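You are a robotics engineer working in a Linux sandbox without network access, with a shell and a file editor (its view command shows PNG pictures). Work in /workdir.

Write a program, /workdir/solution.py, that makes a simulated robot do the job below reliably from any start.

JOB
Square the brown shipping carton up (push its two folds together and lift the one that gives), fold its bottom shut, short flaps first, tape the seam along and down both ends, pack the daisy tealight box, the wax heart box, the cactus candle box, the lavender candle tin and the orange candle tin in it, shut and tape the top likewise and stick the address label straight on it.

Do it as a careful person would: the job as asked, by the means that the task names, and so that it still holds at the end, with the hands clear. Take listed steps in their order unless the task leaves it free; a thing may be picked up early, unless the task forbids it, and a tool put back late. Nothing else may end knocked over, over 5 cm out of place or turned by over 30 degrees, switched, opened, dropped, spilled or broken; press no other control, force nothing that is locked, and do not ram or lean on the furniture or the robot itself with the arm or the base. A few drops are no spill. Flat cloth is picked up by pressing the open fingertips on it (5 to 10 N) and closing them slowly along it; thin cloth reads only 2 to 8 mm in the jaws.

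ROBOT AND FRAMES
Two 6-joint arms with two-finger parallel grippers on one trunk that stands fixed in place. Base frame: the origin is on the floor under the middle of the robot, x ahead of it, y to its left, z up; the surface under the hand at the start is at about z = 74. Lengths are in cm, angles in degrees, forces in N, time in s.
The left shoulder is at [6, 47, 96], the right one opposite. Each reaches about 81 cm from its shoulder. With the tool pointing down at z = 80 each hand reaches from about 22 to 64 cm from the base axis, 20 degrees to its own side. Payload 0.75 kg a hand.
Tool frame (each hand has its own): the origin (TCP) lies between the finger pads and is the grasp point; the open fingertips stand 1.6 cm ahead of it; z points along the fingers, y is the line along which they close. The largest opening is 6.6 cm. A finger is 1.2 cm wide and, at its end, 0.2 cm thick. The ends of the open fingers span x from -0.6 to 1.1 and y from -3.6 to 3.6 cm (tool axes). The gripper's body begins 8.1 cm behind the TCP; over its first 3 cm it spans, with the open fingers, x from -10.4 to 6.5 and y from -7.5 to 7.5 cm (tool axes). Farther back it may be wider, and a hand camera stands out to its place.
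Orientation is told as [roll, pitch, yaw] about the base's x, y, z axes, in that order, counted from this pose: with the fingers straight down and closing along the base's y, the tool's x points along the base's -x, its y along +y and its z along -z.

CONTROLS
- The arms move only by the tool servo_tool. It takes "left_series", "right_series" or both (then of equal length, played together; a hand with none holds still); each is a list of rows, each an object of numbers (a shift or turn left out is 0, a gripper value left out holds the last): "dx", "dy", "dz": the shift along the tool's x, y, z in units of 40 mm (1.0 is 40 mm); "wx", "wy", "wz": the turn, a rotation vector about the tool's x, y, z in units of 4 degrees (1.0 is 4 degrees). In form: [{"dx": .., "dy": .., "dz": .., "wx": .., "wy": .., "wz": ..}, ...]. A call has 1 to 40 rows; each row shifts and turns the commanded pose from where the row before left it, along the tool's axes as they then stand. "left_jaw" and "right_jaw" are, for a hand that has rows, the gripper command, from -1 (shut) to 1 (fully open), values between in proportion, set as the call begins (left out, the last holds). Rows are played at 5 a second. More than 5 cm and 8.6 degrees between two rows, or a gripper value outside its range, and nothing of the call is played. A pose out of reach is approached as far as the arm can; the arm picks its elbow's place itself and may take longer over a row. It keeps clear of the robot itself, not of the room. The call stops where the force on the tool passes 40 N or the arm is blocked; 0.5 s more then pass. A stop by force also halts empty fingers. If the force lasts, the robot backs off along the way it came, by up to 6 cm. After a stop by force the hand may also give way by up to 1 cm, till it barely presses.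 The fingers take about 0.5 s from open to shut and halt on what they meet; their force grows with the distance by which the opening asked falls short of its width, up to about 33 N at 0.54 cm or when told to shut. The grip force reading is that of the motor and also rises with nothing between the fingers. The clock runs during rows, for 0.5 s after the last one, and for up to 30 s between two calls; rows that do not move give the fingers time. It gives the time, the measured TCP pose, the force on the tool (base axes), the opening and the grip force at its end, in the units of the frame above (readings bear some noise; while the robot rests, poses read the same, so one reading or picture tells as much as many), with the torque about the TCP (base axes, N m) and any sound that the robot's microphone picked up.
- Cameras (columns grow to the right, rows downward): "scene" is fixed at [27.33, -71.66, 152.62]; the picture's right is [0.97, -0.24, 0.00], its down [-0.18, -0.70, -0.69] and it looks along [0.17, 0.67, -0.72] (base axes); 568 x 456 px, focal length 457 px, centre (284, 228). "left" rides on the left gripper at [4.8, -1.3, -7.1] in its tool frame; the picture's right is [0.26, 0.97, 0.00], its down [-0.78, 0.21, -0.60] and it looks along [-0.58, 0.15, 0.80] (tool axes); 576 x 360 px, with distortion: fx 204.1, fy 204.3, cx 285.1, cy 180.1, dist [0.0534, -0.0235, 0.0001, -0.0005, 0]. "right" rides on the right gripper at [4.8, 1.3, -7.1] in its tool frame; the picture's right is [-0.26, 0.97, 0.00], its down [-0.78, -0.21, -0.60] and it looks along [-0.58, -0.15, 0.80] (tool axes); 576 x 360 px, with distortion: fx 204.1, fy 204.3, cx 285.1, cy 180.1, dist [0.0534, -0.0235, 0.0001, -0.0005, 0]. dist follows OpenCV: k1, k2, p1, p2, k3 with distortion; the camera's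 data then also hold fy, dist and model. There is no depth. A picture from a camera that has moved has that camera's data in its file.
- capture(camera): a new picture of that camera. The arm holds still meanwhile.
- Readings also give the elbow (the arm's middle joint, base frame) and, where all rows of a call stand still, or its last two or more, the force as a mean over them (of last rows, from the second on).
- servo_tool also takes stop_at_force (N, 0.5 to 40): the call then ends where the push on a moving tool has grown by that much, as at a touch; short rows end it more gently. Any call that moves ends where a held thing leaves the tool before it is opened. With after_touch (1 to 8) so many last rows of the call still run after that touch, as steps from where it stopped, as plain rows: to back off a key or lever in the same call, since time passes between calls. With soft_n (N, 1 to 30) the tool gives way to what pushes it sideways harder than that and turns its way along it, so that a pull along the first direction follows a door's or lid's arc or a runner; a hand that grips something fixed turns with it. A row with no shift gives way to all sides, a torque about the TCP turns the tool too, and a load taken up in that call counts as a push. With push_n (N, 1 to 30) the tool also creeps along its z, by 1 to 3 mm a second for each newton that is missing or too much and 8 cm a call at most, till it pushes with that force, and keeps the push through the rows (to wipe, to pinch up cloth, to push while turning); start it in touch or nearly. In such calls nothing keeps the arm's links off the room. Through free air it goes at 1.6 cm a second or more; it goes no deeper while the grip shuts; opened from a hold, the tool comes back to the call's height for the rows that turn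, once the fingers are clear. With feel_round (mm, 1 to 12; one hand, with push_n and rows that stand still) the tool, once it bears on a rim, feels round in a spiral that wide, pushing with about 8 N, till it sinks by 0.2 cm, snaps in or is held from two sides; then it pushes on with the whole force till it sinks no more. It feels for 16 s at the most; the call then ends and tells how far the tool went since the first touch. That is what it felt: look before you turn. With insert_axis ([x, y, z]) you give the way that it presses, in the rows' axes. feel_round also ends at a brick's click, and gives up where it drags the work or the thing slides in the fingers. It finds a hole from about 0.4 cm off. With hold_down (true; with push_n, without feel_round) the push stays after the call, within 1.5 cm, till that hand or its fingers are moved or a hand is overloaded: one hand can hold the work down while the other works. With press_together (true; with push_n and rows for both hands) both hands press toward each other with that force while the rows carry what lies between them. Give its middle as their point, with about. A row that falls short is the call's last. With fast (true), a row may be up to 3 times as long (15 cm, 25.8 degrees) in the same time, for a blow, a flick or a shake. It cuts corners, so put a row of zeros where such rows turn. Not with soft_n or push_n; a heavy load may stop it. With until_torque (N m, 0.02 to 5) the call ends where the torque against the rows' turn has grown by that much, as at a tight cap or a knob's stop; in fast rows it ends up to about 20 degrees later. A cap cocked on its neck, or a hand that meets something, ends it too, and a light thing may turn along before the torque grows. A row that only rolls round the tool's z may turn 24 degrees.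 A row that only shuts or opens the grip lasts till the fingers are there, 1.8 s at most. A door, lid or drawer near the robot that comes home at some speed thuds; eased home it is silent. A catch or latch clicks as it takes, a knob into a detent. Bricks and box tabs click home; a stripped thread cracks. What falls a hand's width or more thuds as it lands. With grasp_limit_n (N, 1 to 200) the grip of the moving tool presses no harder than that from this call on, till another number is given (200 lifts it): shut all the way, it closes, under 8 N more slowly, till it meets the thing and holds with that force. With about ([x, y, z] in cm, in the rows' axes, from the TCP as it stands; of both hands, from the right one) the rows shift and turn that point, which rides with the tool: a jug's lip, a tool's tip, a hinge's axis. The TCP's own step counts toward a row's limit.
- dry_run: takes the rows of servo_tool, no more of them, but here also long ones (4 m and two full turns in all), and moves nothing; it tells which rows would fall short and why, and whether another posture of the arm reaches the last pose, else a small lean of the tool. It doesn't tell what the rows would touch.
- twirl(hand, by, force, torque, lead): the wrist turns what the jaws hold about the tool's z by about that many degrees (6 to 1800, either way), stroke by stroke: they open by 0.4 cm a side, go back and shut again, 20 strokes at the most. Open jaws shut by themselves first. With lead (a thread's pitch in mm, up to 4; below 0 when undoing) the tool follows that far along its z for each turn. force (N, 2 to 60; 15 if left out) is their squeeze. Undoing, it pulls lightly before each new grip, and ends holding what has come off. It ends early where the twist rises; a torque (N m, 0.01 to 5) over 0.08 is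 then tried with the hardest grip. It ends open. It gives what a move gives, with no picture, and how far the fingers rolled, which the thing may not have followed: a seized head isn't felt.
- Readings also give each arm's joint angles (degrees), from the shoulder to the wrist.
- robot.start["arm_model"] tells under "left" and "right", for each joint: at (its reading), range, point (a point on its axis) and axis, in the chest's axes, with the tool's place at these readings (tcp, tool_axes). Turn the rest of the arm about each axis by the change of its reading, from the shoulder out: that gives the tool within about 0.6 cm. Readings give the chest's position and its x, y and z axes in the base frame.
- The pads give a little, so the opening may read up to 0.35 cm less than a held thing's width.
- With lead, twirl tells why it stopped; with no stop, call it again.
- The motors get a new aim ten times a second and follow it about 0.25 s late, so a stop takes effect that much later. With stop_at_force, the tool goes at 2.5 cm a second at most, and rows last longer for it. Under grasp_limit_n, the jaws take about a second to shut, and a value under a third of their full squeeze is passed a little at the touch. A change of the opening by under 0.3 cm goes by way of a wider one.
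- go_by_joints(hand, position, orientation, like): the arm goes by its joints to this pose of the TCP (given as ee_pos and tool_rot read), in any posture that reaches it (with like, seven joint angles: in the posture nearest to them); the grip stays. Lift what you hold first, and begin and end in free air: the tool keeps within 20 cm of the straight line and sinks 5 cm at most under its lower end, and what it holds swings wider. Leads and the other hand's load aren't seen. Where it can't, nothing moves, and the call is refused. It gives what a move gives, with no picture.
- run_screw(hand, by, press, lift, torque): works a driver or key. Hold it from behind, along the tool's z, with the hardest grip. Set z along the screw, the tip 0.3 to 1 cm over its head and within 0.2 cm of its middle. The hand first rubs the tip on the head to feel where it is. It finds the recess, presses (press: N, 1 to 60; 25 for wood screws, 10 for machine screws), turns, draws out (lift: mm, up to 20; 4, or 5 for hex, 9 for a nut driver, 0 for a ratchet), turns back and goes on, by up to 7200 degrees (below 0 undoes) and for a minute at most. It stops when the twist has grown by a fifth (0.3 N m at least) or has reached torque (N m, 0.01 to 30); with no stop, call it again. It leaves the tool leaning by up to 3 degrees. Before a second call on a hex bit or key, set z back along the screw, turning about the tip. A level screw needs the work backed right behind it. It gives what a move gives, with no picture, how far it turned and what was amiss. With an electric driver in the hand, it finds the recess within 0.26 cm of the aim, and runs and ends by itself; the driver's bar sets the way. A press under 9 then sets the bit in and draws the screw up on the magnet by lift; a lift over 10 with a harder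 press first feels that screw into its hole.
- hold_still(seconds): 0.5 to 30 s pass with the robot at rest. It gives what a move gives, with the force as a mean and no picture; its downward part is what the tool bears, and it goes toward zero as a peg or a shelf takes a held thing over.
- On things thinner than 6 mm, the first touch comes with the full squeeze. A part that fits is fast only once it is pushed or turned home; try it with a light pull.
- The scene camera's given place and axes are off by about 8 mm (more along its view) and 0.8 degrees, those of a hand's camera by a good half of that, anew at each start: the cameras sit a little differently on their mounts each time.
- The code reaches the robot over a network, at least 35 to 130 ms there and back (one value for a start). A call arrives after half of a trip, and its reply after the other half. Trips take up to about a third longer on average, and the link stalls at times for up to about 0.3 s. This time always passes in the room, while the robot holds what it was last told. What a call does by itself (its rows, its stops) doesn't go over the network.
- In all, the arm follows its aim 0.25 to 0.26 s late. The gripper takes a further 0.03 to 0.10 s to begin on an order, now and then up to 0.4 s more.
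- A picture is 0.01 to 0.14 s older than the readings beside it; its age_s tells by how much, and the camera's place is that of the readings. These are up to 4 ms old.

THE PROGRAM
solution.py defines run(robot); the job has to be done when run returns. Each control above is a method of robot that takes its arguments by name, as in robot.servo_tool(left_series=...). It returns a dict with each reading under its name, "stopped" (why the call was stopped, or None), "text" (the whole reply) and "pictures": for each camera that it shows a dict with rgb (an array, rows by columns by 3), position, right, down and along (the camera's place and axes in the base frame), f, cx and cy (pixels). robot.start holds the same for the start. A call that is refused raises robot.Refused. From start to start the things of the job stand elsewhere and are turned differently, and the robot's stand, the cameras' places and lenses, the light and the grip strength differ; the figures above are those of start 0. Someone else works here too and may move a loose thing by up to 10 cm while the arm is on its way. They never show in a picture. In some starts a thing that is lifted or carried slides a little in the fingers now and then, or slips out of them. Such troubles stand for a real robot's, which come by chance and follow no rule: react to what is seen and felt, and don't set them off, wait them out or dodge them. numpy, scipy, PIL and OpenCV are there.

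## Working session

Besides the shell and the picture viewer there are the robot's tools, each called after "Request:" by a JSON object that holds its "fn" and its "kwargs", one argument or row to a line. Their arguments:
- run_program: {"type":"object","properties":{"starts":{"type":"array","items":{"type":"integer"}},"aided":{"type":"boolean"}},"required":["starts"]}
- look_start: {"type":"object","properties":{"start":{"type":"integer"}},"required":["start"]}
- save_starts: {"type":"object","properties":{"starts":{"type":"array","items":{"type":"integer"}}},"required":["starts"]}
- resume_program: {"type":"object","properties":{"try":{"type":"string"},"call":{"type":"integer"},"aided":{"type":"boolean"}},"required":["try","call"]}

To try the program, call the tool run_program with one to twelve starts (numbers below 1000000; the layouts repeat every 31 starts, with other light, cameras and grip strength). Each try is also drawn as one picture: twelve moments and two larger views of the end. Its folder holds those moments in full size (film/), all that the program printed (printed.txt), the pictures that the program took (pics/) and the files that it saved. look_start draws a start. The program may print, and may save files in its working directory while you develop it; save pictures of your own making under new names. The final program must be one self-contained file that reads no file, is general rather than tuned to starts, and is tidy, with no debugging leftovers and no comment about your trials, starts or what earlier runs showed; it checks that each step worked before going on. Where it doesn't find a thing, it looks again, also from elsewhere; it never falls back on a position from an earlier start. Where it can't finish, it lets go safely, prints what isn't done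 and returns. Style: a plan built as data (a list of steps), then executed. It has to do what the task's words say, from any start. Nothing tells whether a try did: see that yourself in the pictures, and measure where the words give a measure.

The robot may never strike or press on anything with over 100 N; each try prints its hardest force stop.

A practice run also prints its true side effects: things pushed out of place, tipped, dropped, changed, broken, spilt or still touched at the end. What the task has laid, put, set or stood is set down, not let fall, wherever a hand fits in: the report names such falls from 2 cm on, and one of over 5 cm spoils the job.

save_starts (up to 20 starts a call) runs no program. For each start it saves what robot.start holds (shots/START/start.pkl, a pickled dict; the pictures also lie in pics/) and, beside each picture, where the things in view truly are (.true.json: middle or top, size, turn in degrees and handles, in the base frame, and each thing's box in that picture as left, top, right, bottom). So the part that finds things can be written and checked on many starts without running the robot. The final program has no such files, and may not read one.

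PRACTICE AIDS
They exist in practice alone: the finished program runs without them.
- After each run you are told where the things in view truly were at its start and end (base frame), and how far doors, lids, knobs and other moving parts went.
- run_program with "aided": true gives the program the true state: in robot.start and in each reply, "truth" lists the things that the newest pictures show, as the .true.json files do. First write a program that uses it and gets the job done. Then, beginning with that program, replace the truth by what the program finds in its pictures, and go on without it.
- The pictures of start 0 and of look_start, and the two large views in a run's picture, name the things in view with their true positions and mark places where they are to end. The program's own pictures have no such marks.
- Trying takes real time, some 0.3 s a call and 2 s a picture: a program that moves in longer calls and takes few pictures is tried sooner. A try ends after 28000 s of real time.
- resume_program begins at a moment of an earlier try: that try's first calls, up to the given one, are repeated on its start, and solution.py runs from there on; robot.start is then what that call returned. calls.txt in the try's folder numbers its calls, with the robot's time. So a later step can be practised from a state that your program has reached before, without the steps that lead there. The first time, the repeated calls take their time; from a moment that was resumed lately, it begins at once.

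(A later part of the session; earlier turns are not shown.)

```bash
cd /workdir && cat src/a_geometry.py src/b_arm.py src/c_motion.py
```

```text
"""Erect a flat shipping carton, tape its bottom, pack five goods, tape the top and stick the label on.

Lengths are in cm, angles in degrees, forces in N and torques in N m. PLAN, at the end of the file, lists the steps.
"""
import copy
import functools
import itertools
from dataclasses import dataclass, field, replace

import cv2
import numpy as np
from scipy.ndimage import map_coordinates
from scipy.spatial.distance import cdist
from scipy.spatial.transform import Rotation


class Trouble(Exception):
    """A step did not work out."""


# ---------------------------------------------------------------------------------------------------------------------
# Geometry
# ---------------------------------------------------------------------------------------------------------------------

X, Y, Z = np.eye(3)
SIDES = (1, -1)
TABLE = 74.0


def vec(*values):
    return np.array(values, float)


def unit(a):
    return a / np.linalg.norm(a, axis=-1, keepdims=True)


def sin(degrees):
    return np.sin(np.radians(degrees))


def cos(degrees):
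    return np.cos(np.radians(degrees))


def atan2(y, x):
    return np.degrees(np.arctan2(y, x))


def wrap(degrees, period=360):
    return (degrees + period / 2) % period - period / 2


def turn(axis, degrees):
    """The rotation about an axis; a stack of rotations for an array of angles."""
    x, y, z = axis / np.sqrt(axis @ axis)
    skew = np.array([[0, -z, y], [z, 0, -x], [-y, x, 0]])
    angle = np.asarray(degrees, float)[..., None, None]
    return np.eye(3) + sin(angle) * skew + (1 - cos(angle)) * (skew @ skew)


def from_rotvec(degrees):
    return Rotation.from_rotvec(np.radians(degrees)).as_matrix()


def to_rotvec(axes):
    return np.degrees(Rotation.from_matrix(axes).as_rotvec())


def angle_between(a, b):
    """The angle of the turn between two sets of axes, or stacks of them."""
    return np.degrees(np.arccos(np.clip(((a * b).sum((-1, -2)) - 1) / 2, -1, 1)))


def axes_along(z, y):
    """Axes with the given z and a y as near as can be to the given one."""
    z = unit(z)
    y = unit(y - z * (z @ y))
    return np.c_[np.cross(y, z), y, z]


class Pose:
    """A place p and axes R. Poses compose with @; called with points, a pose carries them out of its own frame."""

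    def __init__(self, p=(0, 0, 0), R=np.eye(3)):
        self.p, self.R = np.array(p, float), np.array(R, float)

    def __matmul__(self, other):
        return Pose(self(other.p), self.R @ other.R)

    def __call__(self, *points):
        return self.p + np.asarray(points[0] if len(points) == 1 else points, float) @ self.R.T

    def local(self, points):
        return (points - self.p) @ self.R

    def inverse(self):
        return Pose(-self.p @ self.R, self.R.T)

    def shifted(self, by):
        return Pose(self.p + by, self.R)

    def toward(self, other, share):
        return Pose(self.p + share * (other.p - self.p), self.R @ from_rotvec(share * to_rotvec(self.R.T @ other.R)))

    @property
    def yaw(self):
        return atan2(self.R[1, 0], self.R[0, 0])


def level(x, y, z, yaw):
    return Pose((x, y, z), turn(Z, yaw))


@dataclass(eq=False)
class Block:
    """A box-shaped obstacle."""
    pose: Pose
    half: tuple

    def distance(self, points):
        beyond = np.abs(self.pose.local(points)) - self.half
        outside = np.maximum(beyond, 0)
        inside = np.minimum(np.maximum(np.maximum(beyond[..., 0], beyond[..., 1]), beyond[..., 2]), 0)
        return np.sqrt(np.einsum("...i,...i", outside, outside)) + inside

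    def pierced(self, eye, points, until=np.inf):
        """Whether the lines of sight from an eye through points meet the block, within a share of the way to them."""
        origin, rays = self.pose.local(eye), (points - eye) @ self.pose.R + 1e-9
        middle, half = -origin / rays, np.abs(self.half / rays)
        return np.maximum((middle - half).max(-1), 0) < np.minimum((middle + half).min(-1), until)


class Balls:
    """An obstacle made of balls, such as an arm."""

    def __init__(self, centres, radii):
        self.centres, self.radii = centres.reshape(-1, 3), radii
        self.pose, self.half = Pose(self.centres.mean(0)), np.ptp(self.centres, axis=0)

    def distance(self, points):
        return (cdist(points.reshape(-1, 3), self.centres) - self.radii).min(1).reshape(points.shape[:-1])


def placed(blocks, pose):
    return [Block(pose @ block.pose, block.half) for block in blocks]


def lattice(*ticks):
    return np.stack(np.meshgrid(*ticks, indexing="ij"), -1).reshape(-1, len(ticks)).astype(float)


# ---------------------------------------------------------------------------------------------------------------------
# The arms: kinematics, hull, softness
# ---------------------------------------------------------------------------------------------------------------------

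UPPER_ARM, FOREARM, HAND, ELBOW_KINK = 30.59, 30.0, 20.0, 11.3
REACH = 59.8
JOINT_LOW, JOINT_HIGH = vec(-80, -60, 20, -168, -100, -168), vec(120, 69, 172, 168, 122, 168)
STIFFNESS = vec(2.0, 2.7, 4.5, 1.3, 1.0, 0.3)  # N m per degree
FINGERTIP, WIDE, SHUT = 1.6, 6.6, 0.3
POINTING_DOWN = np.diag([-1.0, 1.0, -1.0])


def fingertip_at(point, axes, x=0.25, y=0.0):
    """The tool pose that puts a place on the line of the fingertips at a point."""
    return Pose(point - axes @ vec(x, y, FINGERTIP), axes)


class Arm:
    """One arm. Joint angles and poses are true ones: readings plus the errors that calibration has found."""

    def __init__(self, name):
        self.name = name
        self.sign = 1 if name == "right" else -1
        self.zero_error = np.zeros(6)
        self.base_error = np.zeros(3)
        self.q = np.zeros(6)          # where the joints are meant to be
        self.give = np.zeros(6)       # how far beyond that they are commanded, in order to press
        self.rubbing = np.zeros(6)    # which way each joint's friction is loaded, from -1 to 1
        self.command = Pose()         # the pose that the robot was last told, in its own reckoning
        self.opening = WIDE
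        self.load = np.zeros((0, 4))  # balls (x, y, z, radius) that cover the held thing, in the tool frame

    @property
    def shoulder(self):
        return vec(6, -47 * self.sign, 96) + self.base_error

    def links(self, q):
        """Elbow, wrist and tool axes for joint angles, or for a stack of them."""
        waist = turn(Z, self.sign * q[..., 0])
        elbow = self.shoulder + UPPER_ARM * (waist @ turn(Y, q[..., 1] + ELBOW_KINK))[..., 2]
        forearm = waist @ turn(Y, q[..., 1] + q[..., 2])
        tool = forearm @ turn(Z, self.sign * q[..., 3]) @ turn(Y, q[..., 4]) @ turn(Z, self.sign * q[..., 5])
        return elbow, elbow + FOREARM * forearm[..., 2], tool

    def pose_at(self, q):
        _, wrist, tool = self.links(q)
        return Pose(wrist + HAND * tool[:, 2], tool)

    @property
    def pose(self):
        return self.pose_at(self.q)

    def solve(self, p, R):
        """Joint angles, with the wrist bent downward, and the shoulder-to-wrist distance for stacks of tool poses."""
        wrist = p - HAND * R[..., 2] - self.shoulder
        stretch = np.linalg.norm(wrist, axis=-1)
        heading = atan2(wrist[..., 1], wrist[..., 0])
        bend = np.degrees(np.arccos(np.clip(
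            (stretch ** 2 - UPPER_ARM ** 2 - FOREARM ** 2) / (2 * UPPER_ARM * FOREARM), -1, 1)))
        lean = (atan2(np.hypot(wrist[..., 0], wrist[..., 1]), wrist[..., 2])
                - atan2(FOREARM * sin(bend), UPPER_ARM + FOREARM * cos(bend)))
        rest = np.swapaxes(turn(Z, heading) @ turn(Y, lean + bend), -1, -2) @ R
        return np.stack([self.sign * heading, lean - ELBOW_KINK, bend + ELBOW_KINK,
                         self.sign * atan2(rest[..., 1, 2], rest[..., 0, 2]),
                         np.degrees(np.arccos(np.clip(rest[..., 2, 2], -1, 1))),
                         self.sign * atan2(rest[..., 2, 1], -rest[..., 2, 0])], -1), stretch

    def joints_for(self, pose, like=None):
        """Joint angles for a pose; with like, in that one of the wrist's two postures which is nearer to these."""
        q, stretch = self.solve(pose.p, pose.R)
        if like is not None:
            flipped = vec(*q[:3], wrap(q[3] + 180), -q[4], wrap(q[5] + 180))
            q = min(q, flipped, key=lambda option: np.abs(option - like).sum())
        if stretch > REACH or (q < JOINT_LOW).any() or (q > JOINT_HIGH).any():
            raise Trouble(f"the {self.name} arm does not reach {pose.p.round(1)} (joints {q.round()})")
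        return q

    @staticmethod
    def comfort(q, stretch):
        """How far postures are from the arm's limits and from a straight wrist, on the scale of a clearance."""
        wrist_limit = np.where(np.abs(q[..., 5]) > 125, 100, 120)
        return np.min([(REACH - 0.3 - stretch) * 0.7, (68 - q[..., 1]) / 3, (155 - q[..., 2]) / 6,
                       (150 - np.abs(q[..., 3])) / 8, (q[..., 4] - 10) / 8, (wrist_limit - q[..., 4]) / 5,
                       (165 - np.abs(q[..., 5])) / 8], 0)

    def give_for(self, q, force, moment):
        """How far beyond q the joints must be commanded for the tool to exert a force and a moment."""
        _, wrist, tool = self.links(q + np.r_[np.zeros((1, 6)), np.eye(6) * 0.01])
        places = (wrist + HAND * tool[..., 2]) / 100
        work = (places[1:] - places[0]) @ force + np.radians(to_rotvec(tool[1:] @ tool[0].T)) @ moment
        return work / np.radians(0.01) / STIFFNESS

    def softness(self, q):
        """By how much the joints sag under the arm's weight, and by how much they stick."""
        elbow, wrist, tool = self.links(q)
        outward = turn(Z, self.sign * q[0])[:, 0]
        weight = (0.079 * (elbow - self.shoulder) + 0.113 * (wrist - self.shoulder) + 0.74 * tool[:, 2]) @ outward
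        return vec(0, 0.17 * weight, -0.1, 0, 0.15, 0), vec(0.15, 0.68 + 0.11 * abs(weight), 0.6, 0.3, 0.35, 0.3)

    def command_for(self, q):
        """The pose to tell the robot so that the joints come to rest at q."""
        sag, friction = self.softness(q)
        return self.pose_at(q - self.zero_error - sag + friction * self.rubbing).shifted(-self.base_error)

    def hand_balls(self, opening):
        """Balls (x, y, z, radius) that cover the hand, in the tool frame."""
        finger = [(0.25, 0.2, 0.9, 0.7), (0.2, 0.5, -1.3, 1.0), (0.1, 0.9, -3.5, 1.5), (-1.2, 1.3, -6, 1.5),
                  (1.2, 1.3, -6, 1.5)]
        fingers = [(x, side * (opening / 2 + y), z, radius) for x, y, z, radius in finger for side in SIDES]
        rail = [(x, y, -9.3, 1.7) for x in (-2, 2) for y in (-6, -3, 0, 3, 6)]
        bracket = [(x, y, z, 1.8) for x, z in ((-8, -12.2), (-10.2, -11.3)) for y in (-1.2, 1.2)]
        rest = [(-5, 0, -12.3, 2.4), (4.9, 1.3 * self.sign, -8.4, 1.8), (0, 0, -13, 3.2), (0, 0, -17, 3.4),
                (0, 0, -20, 3.6)]
        return np.array(fingers + rail + bracket + rest)

    def hull(self, q, balls):
        """Centres and radii of balls that cover the hand and the arm, for a stack of joint angles."""
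        elbow, wrist, tool = self.links(q)
        hand = wrist[:, None] + (balls[:, :3] + HAND * Z) @ np.swapaxes(tool, 1, 2)
        shares = np.linspace(0, 1, 7)[1:, None]
        forearm = wrist[:, None] + (elbow - wrist)[:, None] * shares
        return np.concatenate([hand, forearm], 1), np.r_[balls[:, 3], 3, 3, 3, 3.5, 4, 5]

    def obstacle(self, q, opening):
        """The arm with its load, as the other arm has to keep clear of it."""
        centres, radii = self.hull(q[None], np.r_[self.hand_balls(opening), self.load])
        return Balls(centres, radii + 0.8)


# ---------------------------------------------------------------------------------------------------------------------
# Moving
# ---------------------------------------------------------------------------------------------------------------------

ROWS_PER_SECOND, ROWS_PER_CALL = 5, 40
AMPLE = 1.5  # a gap beyond which more room is of no further use
ATTITUDES = np.array([turn(Z, heading) @ turn(Y, lean) @ turn(Z, roll - heading) @ POINTING_DOWN
                      for lean in range(0, 91, 6)
                      for heading in np.linspace(0, 360, max(1, int(40 * sin(lean))), endpoint=False)
                      for roll in range(0, 360, 15)])


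@dataclass
class Press:
    """A waypoint at which the tool is to exert a force and a moment."""
    pose: Pose
    force: np.ndarray = field(default_factory=lambda: np.zeros(3))
    moment: np.ndarray = field(default_factory=lambda: np.zeros(3))


def gap_to(obstacles, centres, radii):
    """The least gap, as far as it matters, between balls and obstacles, for each set of centres."""
    gap = np.full(centres.shape[:-1], 12.0)
    low, high = centres.reshape(-1, 3).min(0), centres.reshape(-1, 3).max(0)
    for block in obstacles:
        extent = np.abs(block.pose.R) @ block.half + 9
        if (block.pose.p + extent > low).all() and (block.pose.p - extent < high).all():
            gap = np.minimum(gap, block.distance(centres))
    return (gap - radii).min(-1)


def touching(point, normal, axes, opening=0.0):
    """The tool's place, or a stack of places, at which the foremost corner of its fingertips meets a surface."""
    proud = 0.6 * np.abs(axes[..., 0] @ normal) + (opening / 2 + 0.2) * np.abs(axes[..., 1] @ normal)
    return point + proud[..., None] * normal - axes @ vec(0.25, 0, FINGERTIP)


def touch(point, normal, axes, force=0.0):
    """The waypoint at which the fingertips push square on a surface."""
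    return Press(Pose(touching(point, normal, axes), axes), -force * normal)


def astride(line, normal, leans=range(-75, 76, 5)):
    """The attitudes that put both fingertips on a line in a surface."""
    return np.array([turn(line, lean) @ axes_along(-normal, side * line) for side in SIDES for lean in leans])


@dataclass
class Stage:
    """A moment of a stroke: the tool poses that would serve, what is in the way, and a cost for each pose."""
    places: np.ndarray
    attitudes: np.ndarray
    obstacles: list
    cost: np.ndarray = 0.0


def choose_attitudes(arm, stages, opening):
    """One attitude for each stage, with room for the hand, easy postures and little turning; and the least ease."""
    balls = arm.hand_balls(opening)
    balls[:, 3] -= np.clip(1.5 + 0.2 * balls[:, 2], 0, 2) + (balls[:, 2] > 0)
    trail = []
    for stage in stages:
        q, stretch = arm.solve(stage.places, stage.attitudes)
        ease = np.minimum(arm.comfort(q, stretch), AMPLE)
        near = np.flatnonzero(ease > ease.max() - 3)
        q, cost = q[near], np.broadcast_to(stage.cost, len(ease))[near]
        ease = np.minimum(ease[near], gap_to(stage.obstacles, *arm.hull(q, balls)))
        cost = cost + (AMPLE - ease) * (1 + AMPLE - ease) + np.abs(q[:, [3, 5]]).sum(1) / 2000
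        kept = np.flatnonzero(cost < cost.min() + 6)
        kept = kept[np.argsort(cost[kept])[:1200]]
        q, ease, cost, attitudes, before = q[kept], ease[kept], cost[kept], stage.attitudes[near[kept]], None
        if trail:
            last_q, _, last_cost, last_attitudes, _ = trail[-1]
            total = (last_cost + 5 * cdist(attitudes.reshape(-1, 9), last_attitudes.reshape(-1, 9), "sqeuclidean")
                     + np.maximum(cdist(q, last_q, "chebyshev") - 50, 0) / 4)
            before, cost = total.argmin(1), cost + total.min(1)
        trail.append((q, ease, cost, attitudes, before))
    index, chosen, least = np.argmin(trail[-1][2]), [], AMPLE
    for _, ease, _, attitudes, before in reversed(trail):
        chosen.insert(0, attitudes[index])
        least = min(least, ease[index])
        index = None if before is None else before[index]
    return chosen, least


def attitude_at(value, keys, attitudes):
    """The attitude at a value between rising keys."""
    mark = np.interp(value, keys, np.arange(len(keys)))
    return Pose(R=attitudes[int(mark)]).toward(Pose(R=attitudes[int(np.ceil(mark))]), mark % 1).R


class Body:
    """Both arms and the link to the robot."""

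    def __init__(self, robot):
        self.robot = robot
        self.reading = robot.start
        self.heard = ""
        self.left, self.right = self.arms = Arm("left"), Arm("right")
        for arm in self.arms:
            arm.q = self.joints(arm)
            droop = arm.q[[1, 2, 4]].sum() - 180
            arm.command = Pose(arm.pose_at(arm.q - droop * vec(0, 0.78, 0.22, 0, 0, 0)).p, POINTING_DOWN)

    def other(self, arm):
        return self.left if arm is self.right else self.right

    def joints(self, arm):
        return np.delete(self.reading[f"{arm.name}_joint angles"], 2) + arm.zero_error

    def tool(self, arm):
        """Where the tool truly is."""
        return arm.pose_at(self.joints(arm))

    def width(self, arm):
        return self.reading[f"{arm.name}_grip_width"]

    def play(self, tracks, jaws=None, **options):
        """Send each arm along its track, a list of (joint angles, give) with one entry a row."""
        commands = {}
        for arm, track in tracks.items():
            commands[arm] = [arm.command]
            for q, give in track:
                arm.rubbing = np.clip(arm.rubbing + (q - arm.q) / 0.25, -1, 1)
                arm.q, arm.give = q, give
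                commands[arm].append(arm.command_for(q + give))
            arm.command = commands[arm][-1]
        steps = {arm: [a.inverse() @ b for a, b in zip(poses, poses[1:])] for arm, poses in commands.items()}
        rows = {arm: [] for arm in tracks}
        for together in zip(*steps.values()):
            parts = 1 + int(max(max(np.linalg.norm(s.p) / 4.9, angle_between(s.R, np.eye(3)) / 8.4) for s in together))
            for arm, step in zip(steps, together):
                poses = [Pose().toward(step, part / parts) for part in range(parts + 1)]
                for a, b in zip(poses, poses[1:]):
                    row = np.r_[a.local(b.p), to_rotvec(a.R.T @ b.R)] / 4
                    rows[arm].append(dict(zip(("dx", "dy", "dz", "wx", "wy", "wz"), row.tolist())))
        for arm, opening in (jaws or {}).items():
            arm.opening = opening
            options[f"{arm.name}_jaw"] = float(np.clip(2 * opening / WIDE - 1, -1, 1))
        self.heard = ""
        for begin in range(0, max(map(len, rows.values())), ROWS_PER_CALL):
            series = {f"{arm.name}_series": row[begin:begin + ROWS_PER_CALL] for arm, row in rows.items()}
            self.reading = self.robot.servo_tool(**series, **options)
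            text = self.reading["text"]
            self.heard += " ".join(line for line in text.split("\n") if line.startswith("heard"))
            if self.reading["stopped"] or "out of reach" in text:
                missed = max(np.linalg.norm(self.lag(arm)) for arm in tracks)
                for arm in tracks:
                    arm.q, arm.give = self.joints(arm), np.zeros(6)
                    arm.rubbing = np.divide(*arm.softness(arm.q)) * bool(self.reading["stopped"])
                    arm.command = arm.command_for(arm.q)
                if self.reading["stopped"] or missed > 1.5:
                    raise Trouble(f"a move ended early: {self.reading['stopped'] or 'out of reach'}")
                return

    def anchor(self, arm, drift=0.3):
        """Take the arm, which must hang free, to be meant where it is.

        Of the way by which it has missed its aim, a share is put down to drift of the command, the rest to friction.
        """
        q = self.joints(arm)
        arm.rubbing = np.clip(arm.rubbing + (1 - drift) * (arm.q + arm.give - q) / arm.softness(q)[1], -1.4, 1.4)
        arm.q, arm.give = q, np.zeros(6)
        arm.command = arm.command_for(q)

    def stroke(self, paths, speed=5.0, turn_rate=30.0, dwell=0.0, **options):
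        """Move tools in step along straight lines through waypoints, each a Pose or a Press, and dwell at the last."""
        tracks = {arm: [(arm.q, arm.give)] for arm in paths}
        for waypoints in zip(*paths.values()):
            goals = [goal if isinstance(goal, Press) else Press(goal) for goal in waypoints]
            starts = [arm.pose_at(tracks[arm][-1][0]) for arm in paths]
            seconds = max(max(np.linalg.norm(goal.pose.p - start.p) / speed,
                              angle_between(goal.pose.R, start.R) / turn_rate) for goal, start in zip(goals, starts))
            ends = [arm.give_for(arm.joints_for(goal.pose, tracks[arm][-1][0]), goal.force, goal.moment)
                    for arm, goal in zip(paths, goals)]
            seconds = max(seconds, *(np.abs(end - tracks[arm][-1][1]).max() / 3 for arm, end in zip(paths, ends)))
            shares = np.linspace(0, 1, 2 + int(seconds * ROWS_PER_SECOND))[1:]
            for arm, start, goal, end in zip(paths, starts, goals, ends):
                give = tracks[arm][-1][1]
                for share in shares:
                    q = arm.joints_for(start.toward(goal.pose, share), tracks[arm][-1][0])
                    tracks[arm].append((q, give + share * (end - give)))
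        rest = round(dwell * ROWS_PER_SECOND)
        self.play({arm: track[1:] + track[-1:] * rest for arm, track in tracks.items()}, **options)

    def move(self, arm, *waypoints, **options):
        self.stroke({arm: waypoints}, **options)

    def together(self, *moments, **options):
        """Move both tools through moments, each a waypoint for either arm."""
        self.stroke({arm: [moment[arm] for moment in moments] for arm in self.arms}, **options)

    def settle(self, arm, pose, tolerance=0.2, **options):
        """Move to a pose in free air, and make up for what the soft joints leave over."""
        for _ in range(3):
            self.move(arm, pose, **options)
            self.anchor(arm, 0.8)
            if np.linalg.norm(arm.pose.p - pose.p) < tolerance:
                break

    def lag(self, arm):
        """How far the tool is from where it is meant to be."""
        return self.tool(arm).p - arm.pose.p

    def wait(self, seconds):
        self.reading = self.robot.hold_still(seconds=seconds)

    def set_jaws(self, arm, opening, seconds=0.4, **options):
        self.play({arm: [(arm.q, arm.give)] * round(seconds * ROWS_PER_SECOND)}, {arm: opening}, **options)

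    def clearance(self, arm, q, obstacles, opening):
        """The least gap around the arm and its load, the other arm included, for a stack of joint angles."""
        other = self.other(arm)
        return gap_to([*obstacles, other.obstacle(other.q, other.opening)],
                      *arm.hull(q, np.r_[arm.hand_balls(opening), arm.load]))

    def ease(self, arm, places, attitudes, obstacles, opening):
        """For a stack of tool poses, the lesser of comfort and clearance, and the joint angles."""
        q, stretch = arm.solve(places, attitudes)
        ease = arm.comfort(q, stretch)
        usable = ease > 0
        if usable.any():
            ease[usable] = np.minimum(ease[usable], self.clearance(arm, q[usable], obstacles, opening))
        return ease, q

    def route(self, arm, goal, obstacles, opening, room=2.5):
        """Joint angles to pass on the way to goal, found by jiggling two via points until the way is clear."""
        weights = vec(1, 1, 0.8, 0.35, 0.35, 0.25)
        at_start, at_goal = self.clearance(arm, np.array([arm.q, goal]), obstacles, opening)

        def judge(vias):
            nodes = np.array([arm.q, *vias, goal])
            marks = np.r_[0, np.cumsum(np.linalg.norm(np.diff(nodes, axis=0) * weights, axis=1))]
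            along = np.linspace(0, marks[-1], int(marks[-1] / 2) + 3)
            q = np.array([np.interp(along, marks, joint) for joint in nodes.T]).T
            needed = np.minimum(room, np.minimum(at_start + 0.15 * along, at_goal + 0.15 * along[::-1]) - 0.1)
            lack = np.maximum(needed - self.clearance(arm, q, obstacles, opening), 0)
            return marks[-1] + 40 * lack.max() + 3 * lack.sum(), (lack - 0.6 * np.maximum(needed, 0.8)).max(), lack.max()

        chance = np.random.default_rng(0)
        straight = np.array([arm.q + (goal - arm.q) * share for share in (0.25, 0.75)])
        for raised in (0, 15, 30, 45):
            best = straight - raised * vec(0, 1, 0.3, 0, 0, 0)
            verdict = judge(best)
            for attempt in range(400):
                if verdict[2] == 0 and (attempt == 0 or attempt > 100):
                    break
                jiggle = chance.normal(size=(chance.choice([1, 2]), 6)) * chance.choice([2, 5, 12]) / weights ** 0.7
                vias = np.clip(best + jiggle * (chance.random((2, 1)) < 0.75),
                               (-60, -45, 38, -160, 12, -165), (100, 66, 165, 160, 110, 165))
                if (rival := judge(vias)) < verdict:
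                    best, verdict = vias, rival
            if verdict[1] <= 0:
                return [*best, goal]
        raise Trouble(f"no clear way for the {arm.name} arm")

    def travel(self, arm, goal, obstacles, opening=None, speed=18.0):
        """Go through free air to a pose or to joint angles."""
        goal = arm.joints_for(goal) if isinstance(goal, Pose) else goal
        nodes = [arm.q, *self.route(arm, goal, obstacles, arm.opening if opening is None else opening)]
        fine = np.concatenate([np.linspace(a, b, 30) for a, b in zip(nodes, nodes[1:])])
        _, wrist, tool = arm.links(fine)
        seconds = np.max([np.linalg.norm(np.diff(wrist + HAND * tool[..., 2], axis=0), axis=1) / speed,
                          angle_between(tool[1:], tool[:-1]) / 38, np.abs(np.diff(fine, axis=0)).max(1) / 60], 0)
        rows = np.r_[0, np.cumsum(seconds)] * ROWS_PER_SECOND
        pace = np.r_[0.35, 0.7, np.ones(int(rows[-1])), 0.75, 0.5, 0.3, 0.15]
        times = np.cumsum(pace) / pace.sum() * rows[-1]
        track = np.array([np.interp(times, rows, joint) for joint in fine.T]).T
        self.play({arm: [(q, np.zeros(6)) for q in track]}, None if opening is None else {arm: opening})
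        self.anchor(arm, 0.2)
```

```bash
cd /workdir && cat src/d_things.py src/f_job.py
```

```text
# ---------------------------------------------------------------------------------------------------------------------
# The things of the job
# ---------------------------------------------------------------------------------------------------------------------

CARD, FLAP = 0.35, 8.5
HALF_LENGTH, HALF_WIDTH = 12.0, 8.5  # inside the carton
SHORT_HINGE, LONG_HINGE = 4.7, 5.05  # half the heights of the walls
END, TOP = HALF_LENGTH + CARD, LONG_HINGE + CARD / 2
FLOOR = 0.65  # the height of the carton's floor above the table
STRAIGHT, CLOSED = (0, 0, 0, 0), (90, 90, 90, 90)
SET = 0.6  # creases spring back to this share of the farthest that they have been bent
TABLE_TOP = Block(Pose((0, 0, TABLE - 50)), (200, 200, 50))
PLATFORM = Block(Pose((0, 0, 70)), (20, 70, 13.3))


@dataclass(frozen=True)
class Tint:
    """A colour: its hues, and the saturations at which it begins, is full and ends.

    Like all paints, it gives for each pixel of a view how much of that pixel it covers.
    """
    hues: tuple
    faintest: float
    full: float
    deepest: float = 1.1

    def __call__(self, view):
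        fits = (((view.hue - self.hues[0]) % 360 < self.hues[1] - self.hues[0])
                & (view.saturation < self.deepest) & (view.value > 0.2))
        return fits * np.clip((view.saturation - self.faintest) / (self.full - self.faintest), 0, 1)


@dataclass(frozen=True)
class Filled:
    """A paint together with the print and labels that it surrounds."""
    paint: object

    def __call__(self, view):
        share = np.float32(self.paint(view))
        patches = np.uint8(cv2.GaussianBlur(share, (0, 0), 0.8) > 0.55)
        groups = cv2.connectedComponents(cv2.dilate(patches, np.ones((9, 9))))[1][patches > 0]
        pixels = np.int32(np.argwhere(patches)[:, ::-1])
        for group in np.flatnonzero(np.bincount(groups) > 20):
            cv2.fillConvexPoly(share, cv2.convexHull(pixels[groups == group]), 1)
        return share


def slate(view):
    return view.bluish * np.clip((0.7 - view.value) / 0.3, 0, 1) * (view.saturation < 0.3)


def paper(view):
    share = np.clip((view.value - 0.45) / 0.4, 0, 1) * np.clip((0.3 - view.saturation) / 0.2, 0, 1)
    return cv2.morphologyEx(share, cv2.MORPH_CLOSE, np.ones((5, 5)))


def orange(view):
    """Deeper than the card's brown, or paled by glare close to where it is."""
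    deep = np.float32(Tint((15, 38), 0.47, 0.55)(view))
    glare = (view.value > 0.85) & (cv2.dilate(deep, np.ones((25, 25))) > 0.9)
    return np.maximum(deep, glare * Tint((15, 30.5), 0.1, 0.2)(view))


CARD_BROWN = Tint((28.5, 42), 0.12, 0.31, 0.58)
TAPE_BROWN = Tint((18, 40), 0.52, 0.62)
GUN_RED = Tint((-14, 14), 0.19, 0.5)


def cuboid(length, width, height, middle=(0, 0, 0)):
    return [Block(Pose(middle), (length / 2, width / 2, height / 2))]


def drum(radius, height, middle=(0, 0, 0)):
    half = (radius * cos(7), radius * sin(15), height / 2)
    return [Block(level(*middle, yaw), half) for yaw in range(0, 180, 30)]


@dataclass(eq=False)
class Thing:
    """A rigid thing: its painted parts and its bulk in its own frame, the yaws it may have, and where it is."""
    name: str
    parts: list
    bulk: list
    height: float
    yaws: range
    pose: Pose = None

    def blocks(self):
        return placed(self.bulk, self.pose) if self.pose else []


def box(name, size, paint):
    yaws = range(0, 90 if size[0] == size[1] else 180, 15)
    return Thing(name, [(cuboid(*size), Filled(paint))], cuboid(*size), size[2] / 2, yaws)


def tin(name, paint):
    parts = [(drum(2.5, 3.8), Filled(paint)), (drum(2.45, 0.1, (0, 0, 1.85)), Filled(paint))]
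    return Thing(name, parts, drum(2.7, 3.8), 1.9, range(1))


def goods():
    return [box("daisy tealight box", (9, 4.6, 2.4), Tint((43, 66), 0.12, 0.33)),
            box("wax heart box", (7.5, 5, 2.6), Tint((-48, -14), 0.08, 0.22)),
            box("cactus candle box", (5.2, 5.2, 4), Tint((95, 150), 0.09, 0.26)),
            tin("lavender candle tin", Tint((248, 290), 0.1, 0.27)),
            tin("orange candle tin", orange)]


def tape_gun():
    """Lying, with x along the handle toward the head and the origin in the middle of the handle."""
    parts = [(cuboid(12.5, 1.8, 3.1, (0.6, 0, 0.2)), GUN_RED), (drum(3.55, 0.2, (13.05, 2.7, 2.75)), GUN_RED)]
    bulk = cuboid(14, 2.2, 4, (1, 0, 0)) + cuboid(11, 11, 5.8, (13.2, 2.55, 0)) + cuboid(8, 5, 5.8, (21, -2.2, 0))
    return Thing("tape gun", parts, bulk, 2.9, range(0, 360, 6))


def address_label():
    return Thing("address label", [(cuboid(11.4, 7.6, 0.02), paper)], cuboid(11.4, 7.6, 0.1), 0, range(0, 180, 6))


def label_feeder():
    """With the origin in the middle of the label, whose end at -x stands free."""
    body, label = cuboid(10.7, 11.8, 7.4, (3, 0, -3.8)), address_label()
    return Thing("label feeder", [(body, Filled(slate)), *label.parts], body + label.bulk, 7.5, range(-60, 61, 10))


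@dataclass(eq=False)
class Carton:
    """The carton. Its x runs along the long walls, and its z along the tube toward the end that is being worked on.

    Flaps are listed in the order of their walls: +x, -x, +y, -y. Their angles count inward from straight.
    """
    pose: Pose
    skew: float = 0.0
    upper: tuple = STRAIGHT
    lower: tuple = STRAIGHT
    taped: bool = False

    @property
    def standing(self):
        return self.pose.R[2, 2] > 0.5

    @property
    def flat(self):
        return self.skew > 80

    def wall(self, index):
        """The frame of a wall, with x outward and z along the tube."""
        side = SIDES[index % 2]
        if index < 2:
            inner = level(side * HALF_LENGTH, 0, 0, 90 - 90 * side - self.skew)
        else:
            inner = level(side * HALF_WIDTH * sin(self.skew), side * HALF_WIDTH * cos(self.skew), 0, 90 * side)
        return self.pose @ Pose(inner(CARD / 2, 0, 0), inner.R)

    def flap(self, index, end=1):
        """The frame of a flap, at the middle of its crease, with x outward and z toward its free edge."""
        hinge = Pose((0, 0, end * (SHORT_HINGE if index < 2 else LONG_HINGE)), turn(X, 90 - 90 * end))
        return self.wall(index) @ hinge @ Pose(R=turn(Y, -(self.upper if end > 0 else self.lower)[index]))

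    def blocks(self):
        widths, heights = (8.5, 8.5, 12, 12), (SHORT_HINGE, SHORT_HINGE, LONG_HINGE, LONG_HINGE)
        walls = [Block(self.wall(i), (CARD / 2, widths[i], heights[i])) for i in range(4)]
        return walls + [Block(self.flap(i, end) @ Pose((0, 0, FLAP / 2)), (CARD / 2, widths[i] - CARD, FLAP / 2))
                        for end in SIDES for i in range(4)]

    def surrounds(self, points):
        return self.standing & (np.abs(self.pose.local(points))[..., :2] < (HALF_LENGTH, HALF_WIDTH)).all(-1)

    def at(self, pose, **changes):
        return replace(self, pose=pose, **changes)

    def rolled(self, angle):
        """The carton, with only its upper end shut, lying in the same place on another side."""
        middle = Pose((0, 0, -FLAP / 2))
        return self.at(self.pose @ middle @ Pose(R=turn(X, angle)) @ middle.inverse()).resting()

    def released(self):
        """The same carton once no hand holds its long flaps down."""
        return self if self.taped else replace(self, upper=(*self.upper[:2], *np.minimum(self.upper[2:], SET * 90)))

    def bottom(self):
        return min(panel.pose.p[2] - np.abs(panel.pose.R[2]) @ panel.half for panel in self.blocks())

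    def resting(self, gap=0.0):
        """The same carton raised or lowered so that it is a gap above the table."""
        return self.at(self.pose.shifted((TABLE + gap - self.bottom()) * Z))


# ---------------------------------------------------------------------------------------------------------------------
# What the robot knows of the job, and how it keeps that up to date
# ---------------------------------------------------------------------------------------------------------------------

FREE_DEPTH = 39.0  # of the table, in front of the leaflet and the supplies
REST_POSTURES = lattice(range(0, 81, 10), (-28,), (112,), (0,), (70,), (0,))


class Job:
    def __init__(self, robot):
        self.body = Body(robot)
        self.left, self.right = self.body.arms
        self.scene = Eye("scene")
        self.eyes = {arm: Eye(arm.name, arm) for arm in self.body.arms}
        self.lookout = vec(*robot.start["pictures"]["scene"]["position"])
        self.edge = find_front_edge(View(self.scene, robot.start["pictures"]["scene"], robot.start))
        self.left_edge = 50.0
        self.carton = None
        self.gun, self.feeder, self.label, self.goods = tape_gun(), label_feeder(), address_label(), goods()
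        self.wanted = [self.feeder, *self.goods]  # the things that are still to be fetched
        self.held = {}   # for each hand, the thing that it holds
        self.homes = {}  # for each thing that has been picked up, the tool's way down to where it was
        self.unexplored = []  # where the things that have not been found yet may stand
        self.calibrated = False

    def obstacles(self, *without):
        leaflet = Pose((self.edge + FREE_DEPTH, -17, TABLE), turn(Y, 30)) @ Pose((10, 0, 20))
        fixtures = [TABLE_TOP, PLATFORM, Block(leaflet, (10, 28, 22)),
                    Block(Pose((self.edge + FREE_DEPTH + 14, -85, TABLE)), (15, 21, 22)),
                    Block(Pose((50, -95, TABLE)), (30, 22, 6)), *self.unexplored]
        without = (None, *without, *self.held.values())
        things = [thing for thing in (self.carton, *self.standing()) if thing not in without]
        return [block for block in fixtures if block not in without] + [b for thing in things for b in thing.blocks()]

    def table_spots(self):
        return lattice(self.edge + np.arange(1, FREE_DEPTH + 14, 1.4), np.arange(-70, self.left_edge, 1.4), (TABLE,))

    def look(self, *arms, scene=True):
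        eyes = [self.scene] * scene + [self.eyes[arm] for arm in arms]
        return [View(eye, self.body.robot.capture(camera=eye.name)["pictures"][eye.name], self.body.reading)
                for eye in eyes]

    def shadow(self, arm, q, target):
        """For a stack of joint angles, the share of a target's surroundings that the arm hides from the scene camera."""
        centres, radii = arm.hull(q, arm.hand_balls(WIDE))
        rays = unit(target + lattice(*[(-12, 0, 12)] * 2, (-4, 8)) - self.lookout)
        offsets = centres - self.lookout
        aside = (offsets ** 2).sum(-1, keepdims=True) - (offsets @ rays.T) ** 2
        return (aside < (radii[:, None] + 1) ** 2).any(1).mean(1)

    def rest(self, *arms):
        """Fold arms away, out of the scene camera's sight of the work."""
        for arm in arms:
            cost = self.shadow(arm, REST_POSTURES, vec(self.edge + 18, -12, TABLE + 4)) + REST_POSTURES[:, 0] / 1000
            if np.abs(REST_POSTURES[cost.argmin()] - arm.q).max() > 5:
                self.body.travel(arm, REST_POSTURES[cost.argmin()], self.obstacles())

    def outlooks(self, arm, target, distance):
        """Joint angles, and tool attitudes, from which the hand's camera sees a target past its fingers."""
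        attitudes = ATTITUDES[ATTITUDES[:, 2, 2] < -0.45][::3]
        q, stretch = arm.solve(target - attitudes @ vec(0.28 * (10 - distance), 0, distance), attitudes)
        kept = np.flatnonzero(arm.comfort(q, stretch) > 1)
        if len(kept):
            kept = kept[self.body.clearance(arm, q[kept], self.obstacles(), WIDE) > 4]
        return q[kept], attitudes[kept]

    def face(self, arm, target, distance=20, swerve=0, side=Z):
        """Turn a hand's camera on a target: from a side of it, and about swerve degrees off the present direction."""
        for farther in (0, 6, 14, 25):
            q, attitudes = self.outlooks(arm, target, distance + farther)
            if len(q):
                cost = (np.abs(angle_between(attitudes, arm.pose.R) - swerve) / 200 + attitudes[..., 2] @ side
                        + np.abs(q - arm.q).max(1) / 600 + self.shadow(arm, q, target))
                self.body.travel(arm, q[cost.argmin()], self.obstacles())
                if arm.opening != WIDE and not len(arm.load):
                    self.body.set_jaws(arm, WIDE)
                return

    def standing(self):
        return [thing for thing in (self.gun, self.feeder, *self.goods) if thing.pose]

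    def screened(self, views, thing):
        """The views, knowing that the other things may hide this one."""
        screens = [block for other in (self.carton, *self.standing()) if other is not thing for block in other.blocks()]
        return [view.past(screens) for view in views]

    def is_gone(self, thing, views):
        """Whether one of the views shows that a thing is not where it is thought to be."""
        blocks, paint = thing.parts[0]
        return any(view.votes(paint, thing.pose(core_of(blocks))).mean() < -0.6 for view in self.screened(views, thing))

    def confirm(self, thing, arm):
        """A last look with a hand that is about to take a thing."""
        if self.is_gone(thing, self.look(arm, scene=False)):
            raise Trouble(f"the {thing.name} has been moved")

    def find(self, thing, views):
        """Bring the pose of a thing up to date; where the views do not show it, look again from elsewhere."""
        last = thing.pose
        spots = self.table_spots() + thing.height * Z
        spots = spots[gap_to(self.obstacles(TABLE_TOP, thing, *self.unexplored), spots[:, None], 0) > 0.5]
        spots[self.carton.surrounds(spots)] += FLOOR * Z
        sweep = [last.p] * 2 if last else []
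        sweep += [vec(self.edge + ahead, y, TABLE) for y in ((-55, -30) if thing is self.gun else (15, -10))
                  for ahead in (12, 30)]
        for attempt, target in enumerate([*sweep, None]):
            near = np.linalg.norm(spots - last.p, axis=1) < 14 if last and attempt < 2 else slice(None)
            if pose := find_thing(self.screened(views, thing), thing, spots[near]):
                thing.pose = pose
                return
            if target is not None:
                arm = self.left if target[1] > -5 and thing is not self.gun else self.right
                self.face(arm, target, swerve=50)
                views = self.look(arm)
        raise Trouble(f"the {thing.name} is not to be seen")

    def survey_carton(self, swerve=0, outward=0.0):
        """Step back from the carton and measure it with all cameras: from above, or from farther out toward its ends."""
        for change in (swerve, 50, 50):
            for arm in self.body.arms:
                pose = self.carton.pose
                self.face(arm, pose(-4 * arm.sign, 0, 0), 26, change, Z - outward * arm.sign * pose.R[:, 0])
            views = self.look(*self.body.arms)
            if carton := find_carton(views, self.carton):
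                self.carton = carton
                return views
        raise Trouble("the carton is not to be seen in the shape that it should have")

    def confirm_carton(self):
        """A last look, with the hands about to touch, to see that the carton is still in its place."""
        views = self.look(*self.body.arms)
        expected, carton = self.carton.pose, find_carton(views, self.carton)
        if not carton:
            raise Trouble("the carton is not to be seen")
        if np.linalg.norm(carton.pose.p - expected.p) > 1.2 or angle_between(carton.pose.R, expected.R) > 5:
            self.carton = carton
            raise Trouble("the carton has been moved")


def spot_flat_carton(job):
    """Find the flat carton, its bottom flaps toward the robot, with the scene camera."""
    flat = Carton(Pose(R=turn(X, -90)), skew=88)
    views = job.look()
    spots = job.table_spots()[::2] + (flat.resting().pose.p[2] - TABLE) * Z
    rough = search(views, [(flat.blocks(), CARD_BROWN)], spots, range(48, 133, 6))
    job.carton, matched = calibrate([job.scene], views, flat.at(rough @ flat.pose))
    if matched < 0.6:
        raise Trouble("the flat carton is not to be seen")
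    return views


def learn_arms(job):
    """Picture the flat carton from many sides with each hand, and learn from that where hands and cameras truly are."""
    job.rest(job.right, job.left)
    views, seen_at = spot_flat_carton(job), job.carton.pose
    job.unexplored = [Block(level(*seen_at(side * 57, 0, 0)[:2], TABLE, seen_at.yaw), (40, 60, 7.6)) for side in SIDES]
    for arm in job.body.arms:
        options = [job.outlooks(arm, seen_at(along, 0, 0), distance) for along in (-8, 8) for distance in (15, 24)]
        q, attitudes = (np.concatenate(column) for column in zip(*options))
        chosen = [np.abs(q[:, 5]).argmin()]
        while len(chosen) < 7:
            chosen.append(np.min([angle_between(attitudes, attitudes[index]) + 0.3 * np.abs(q - q[index])[:, :5].sum(1)
                                  for index in chosen], 0).argmax())
        while chosen:
            chosen.sort(key=lambda index: np.abs(q[index] - arm.q).max())
            job.body.travel(arm, q[chosen.pop(0)], job.obstacles(), WIDE)
            views += job.look(arm, scene=False)
        job.rest(arm)
    spot_flat_carton(job)
    if np.linalg.norm(job.carton.pose(12, 0, 0) - seen_at(12, 0, 0)) > 0.6:
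        raise Trouble("the carton has been moved")
    job.carton, matched = calibrate([job.scene, *job.eyes.values()], views, job.carton)
    job.edge = find_front_edge(views[0])
    for arm in job.body.arms:
        job.body.anchor(arm)
    log('   cal', round(matched, 2), job.edge, *(np.r_[a.zero_error, a.base_error].round(1) for a in job.body.arms))
    if matched < 0.75:
        raise Trouble("the pictures of the carton do not agree")
    job.calibrated = True


def survey_table(job):
    """Find the tape gun, the label feeder and the goods."""
    job.face(job.right, vec(job.edge + 20, -52, TABLE))
    job.find(job.gun, job.look(job.right))
    job.rest(job.right)
    views = job.look()
    for ahead in (14, 30) if job.wanted else ():
        job.face(job.left, vec(job.edge + ahead, 14, TABLE), 22, swerve=40)
        views += job.look(job.left, scene=False)
    if job.unexplored:
        job.left_edge = find_table_edge(views, Y, np.arange(50, 10, -0.25), job.edge + np.arange(2, 45))
        log('   left edge', job.left_edge)
    for thing in job.wanted:
        job.find(thing, views)
    job.unexplored = []
```

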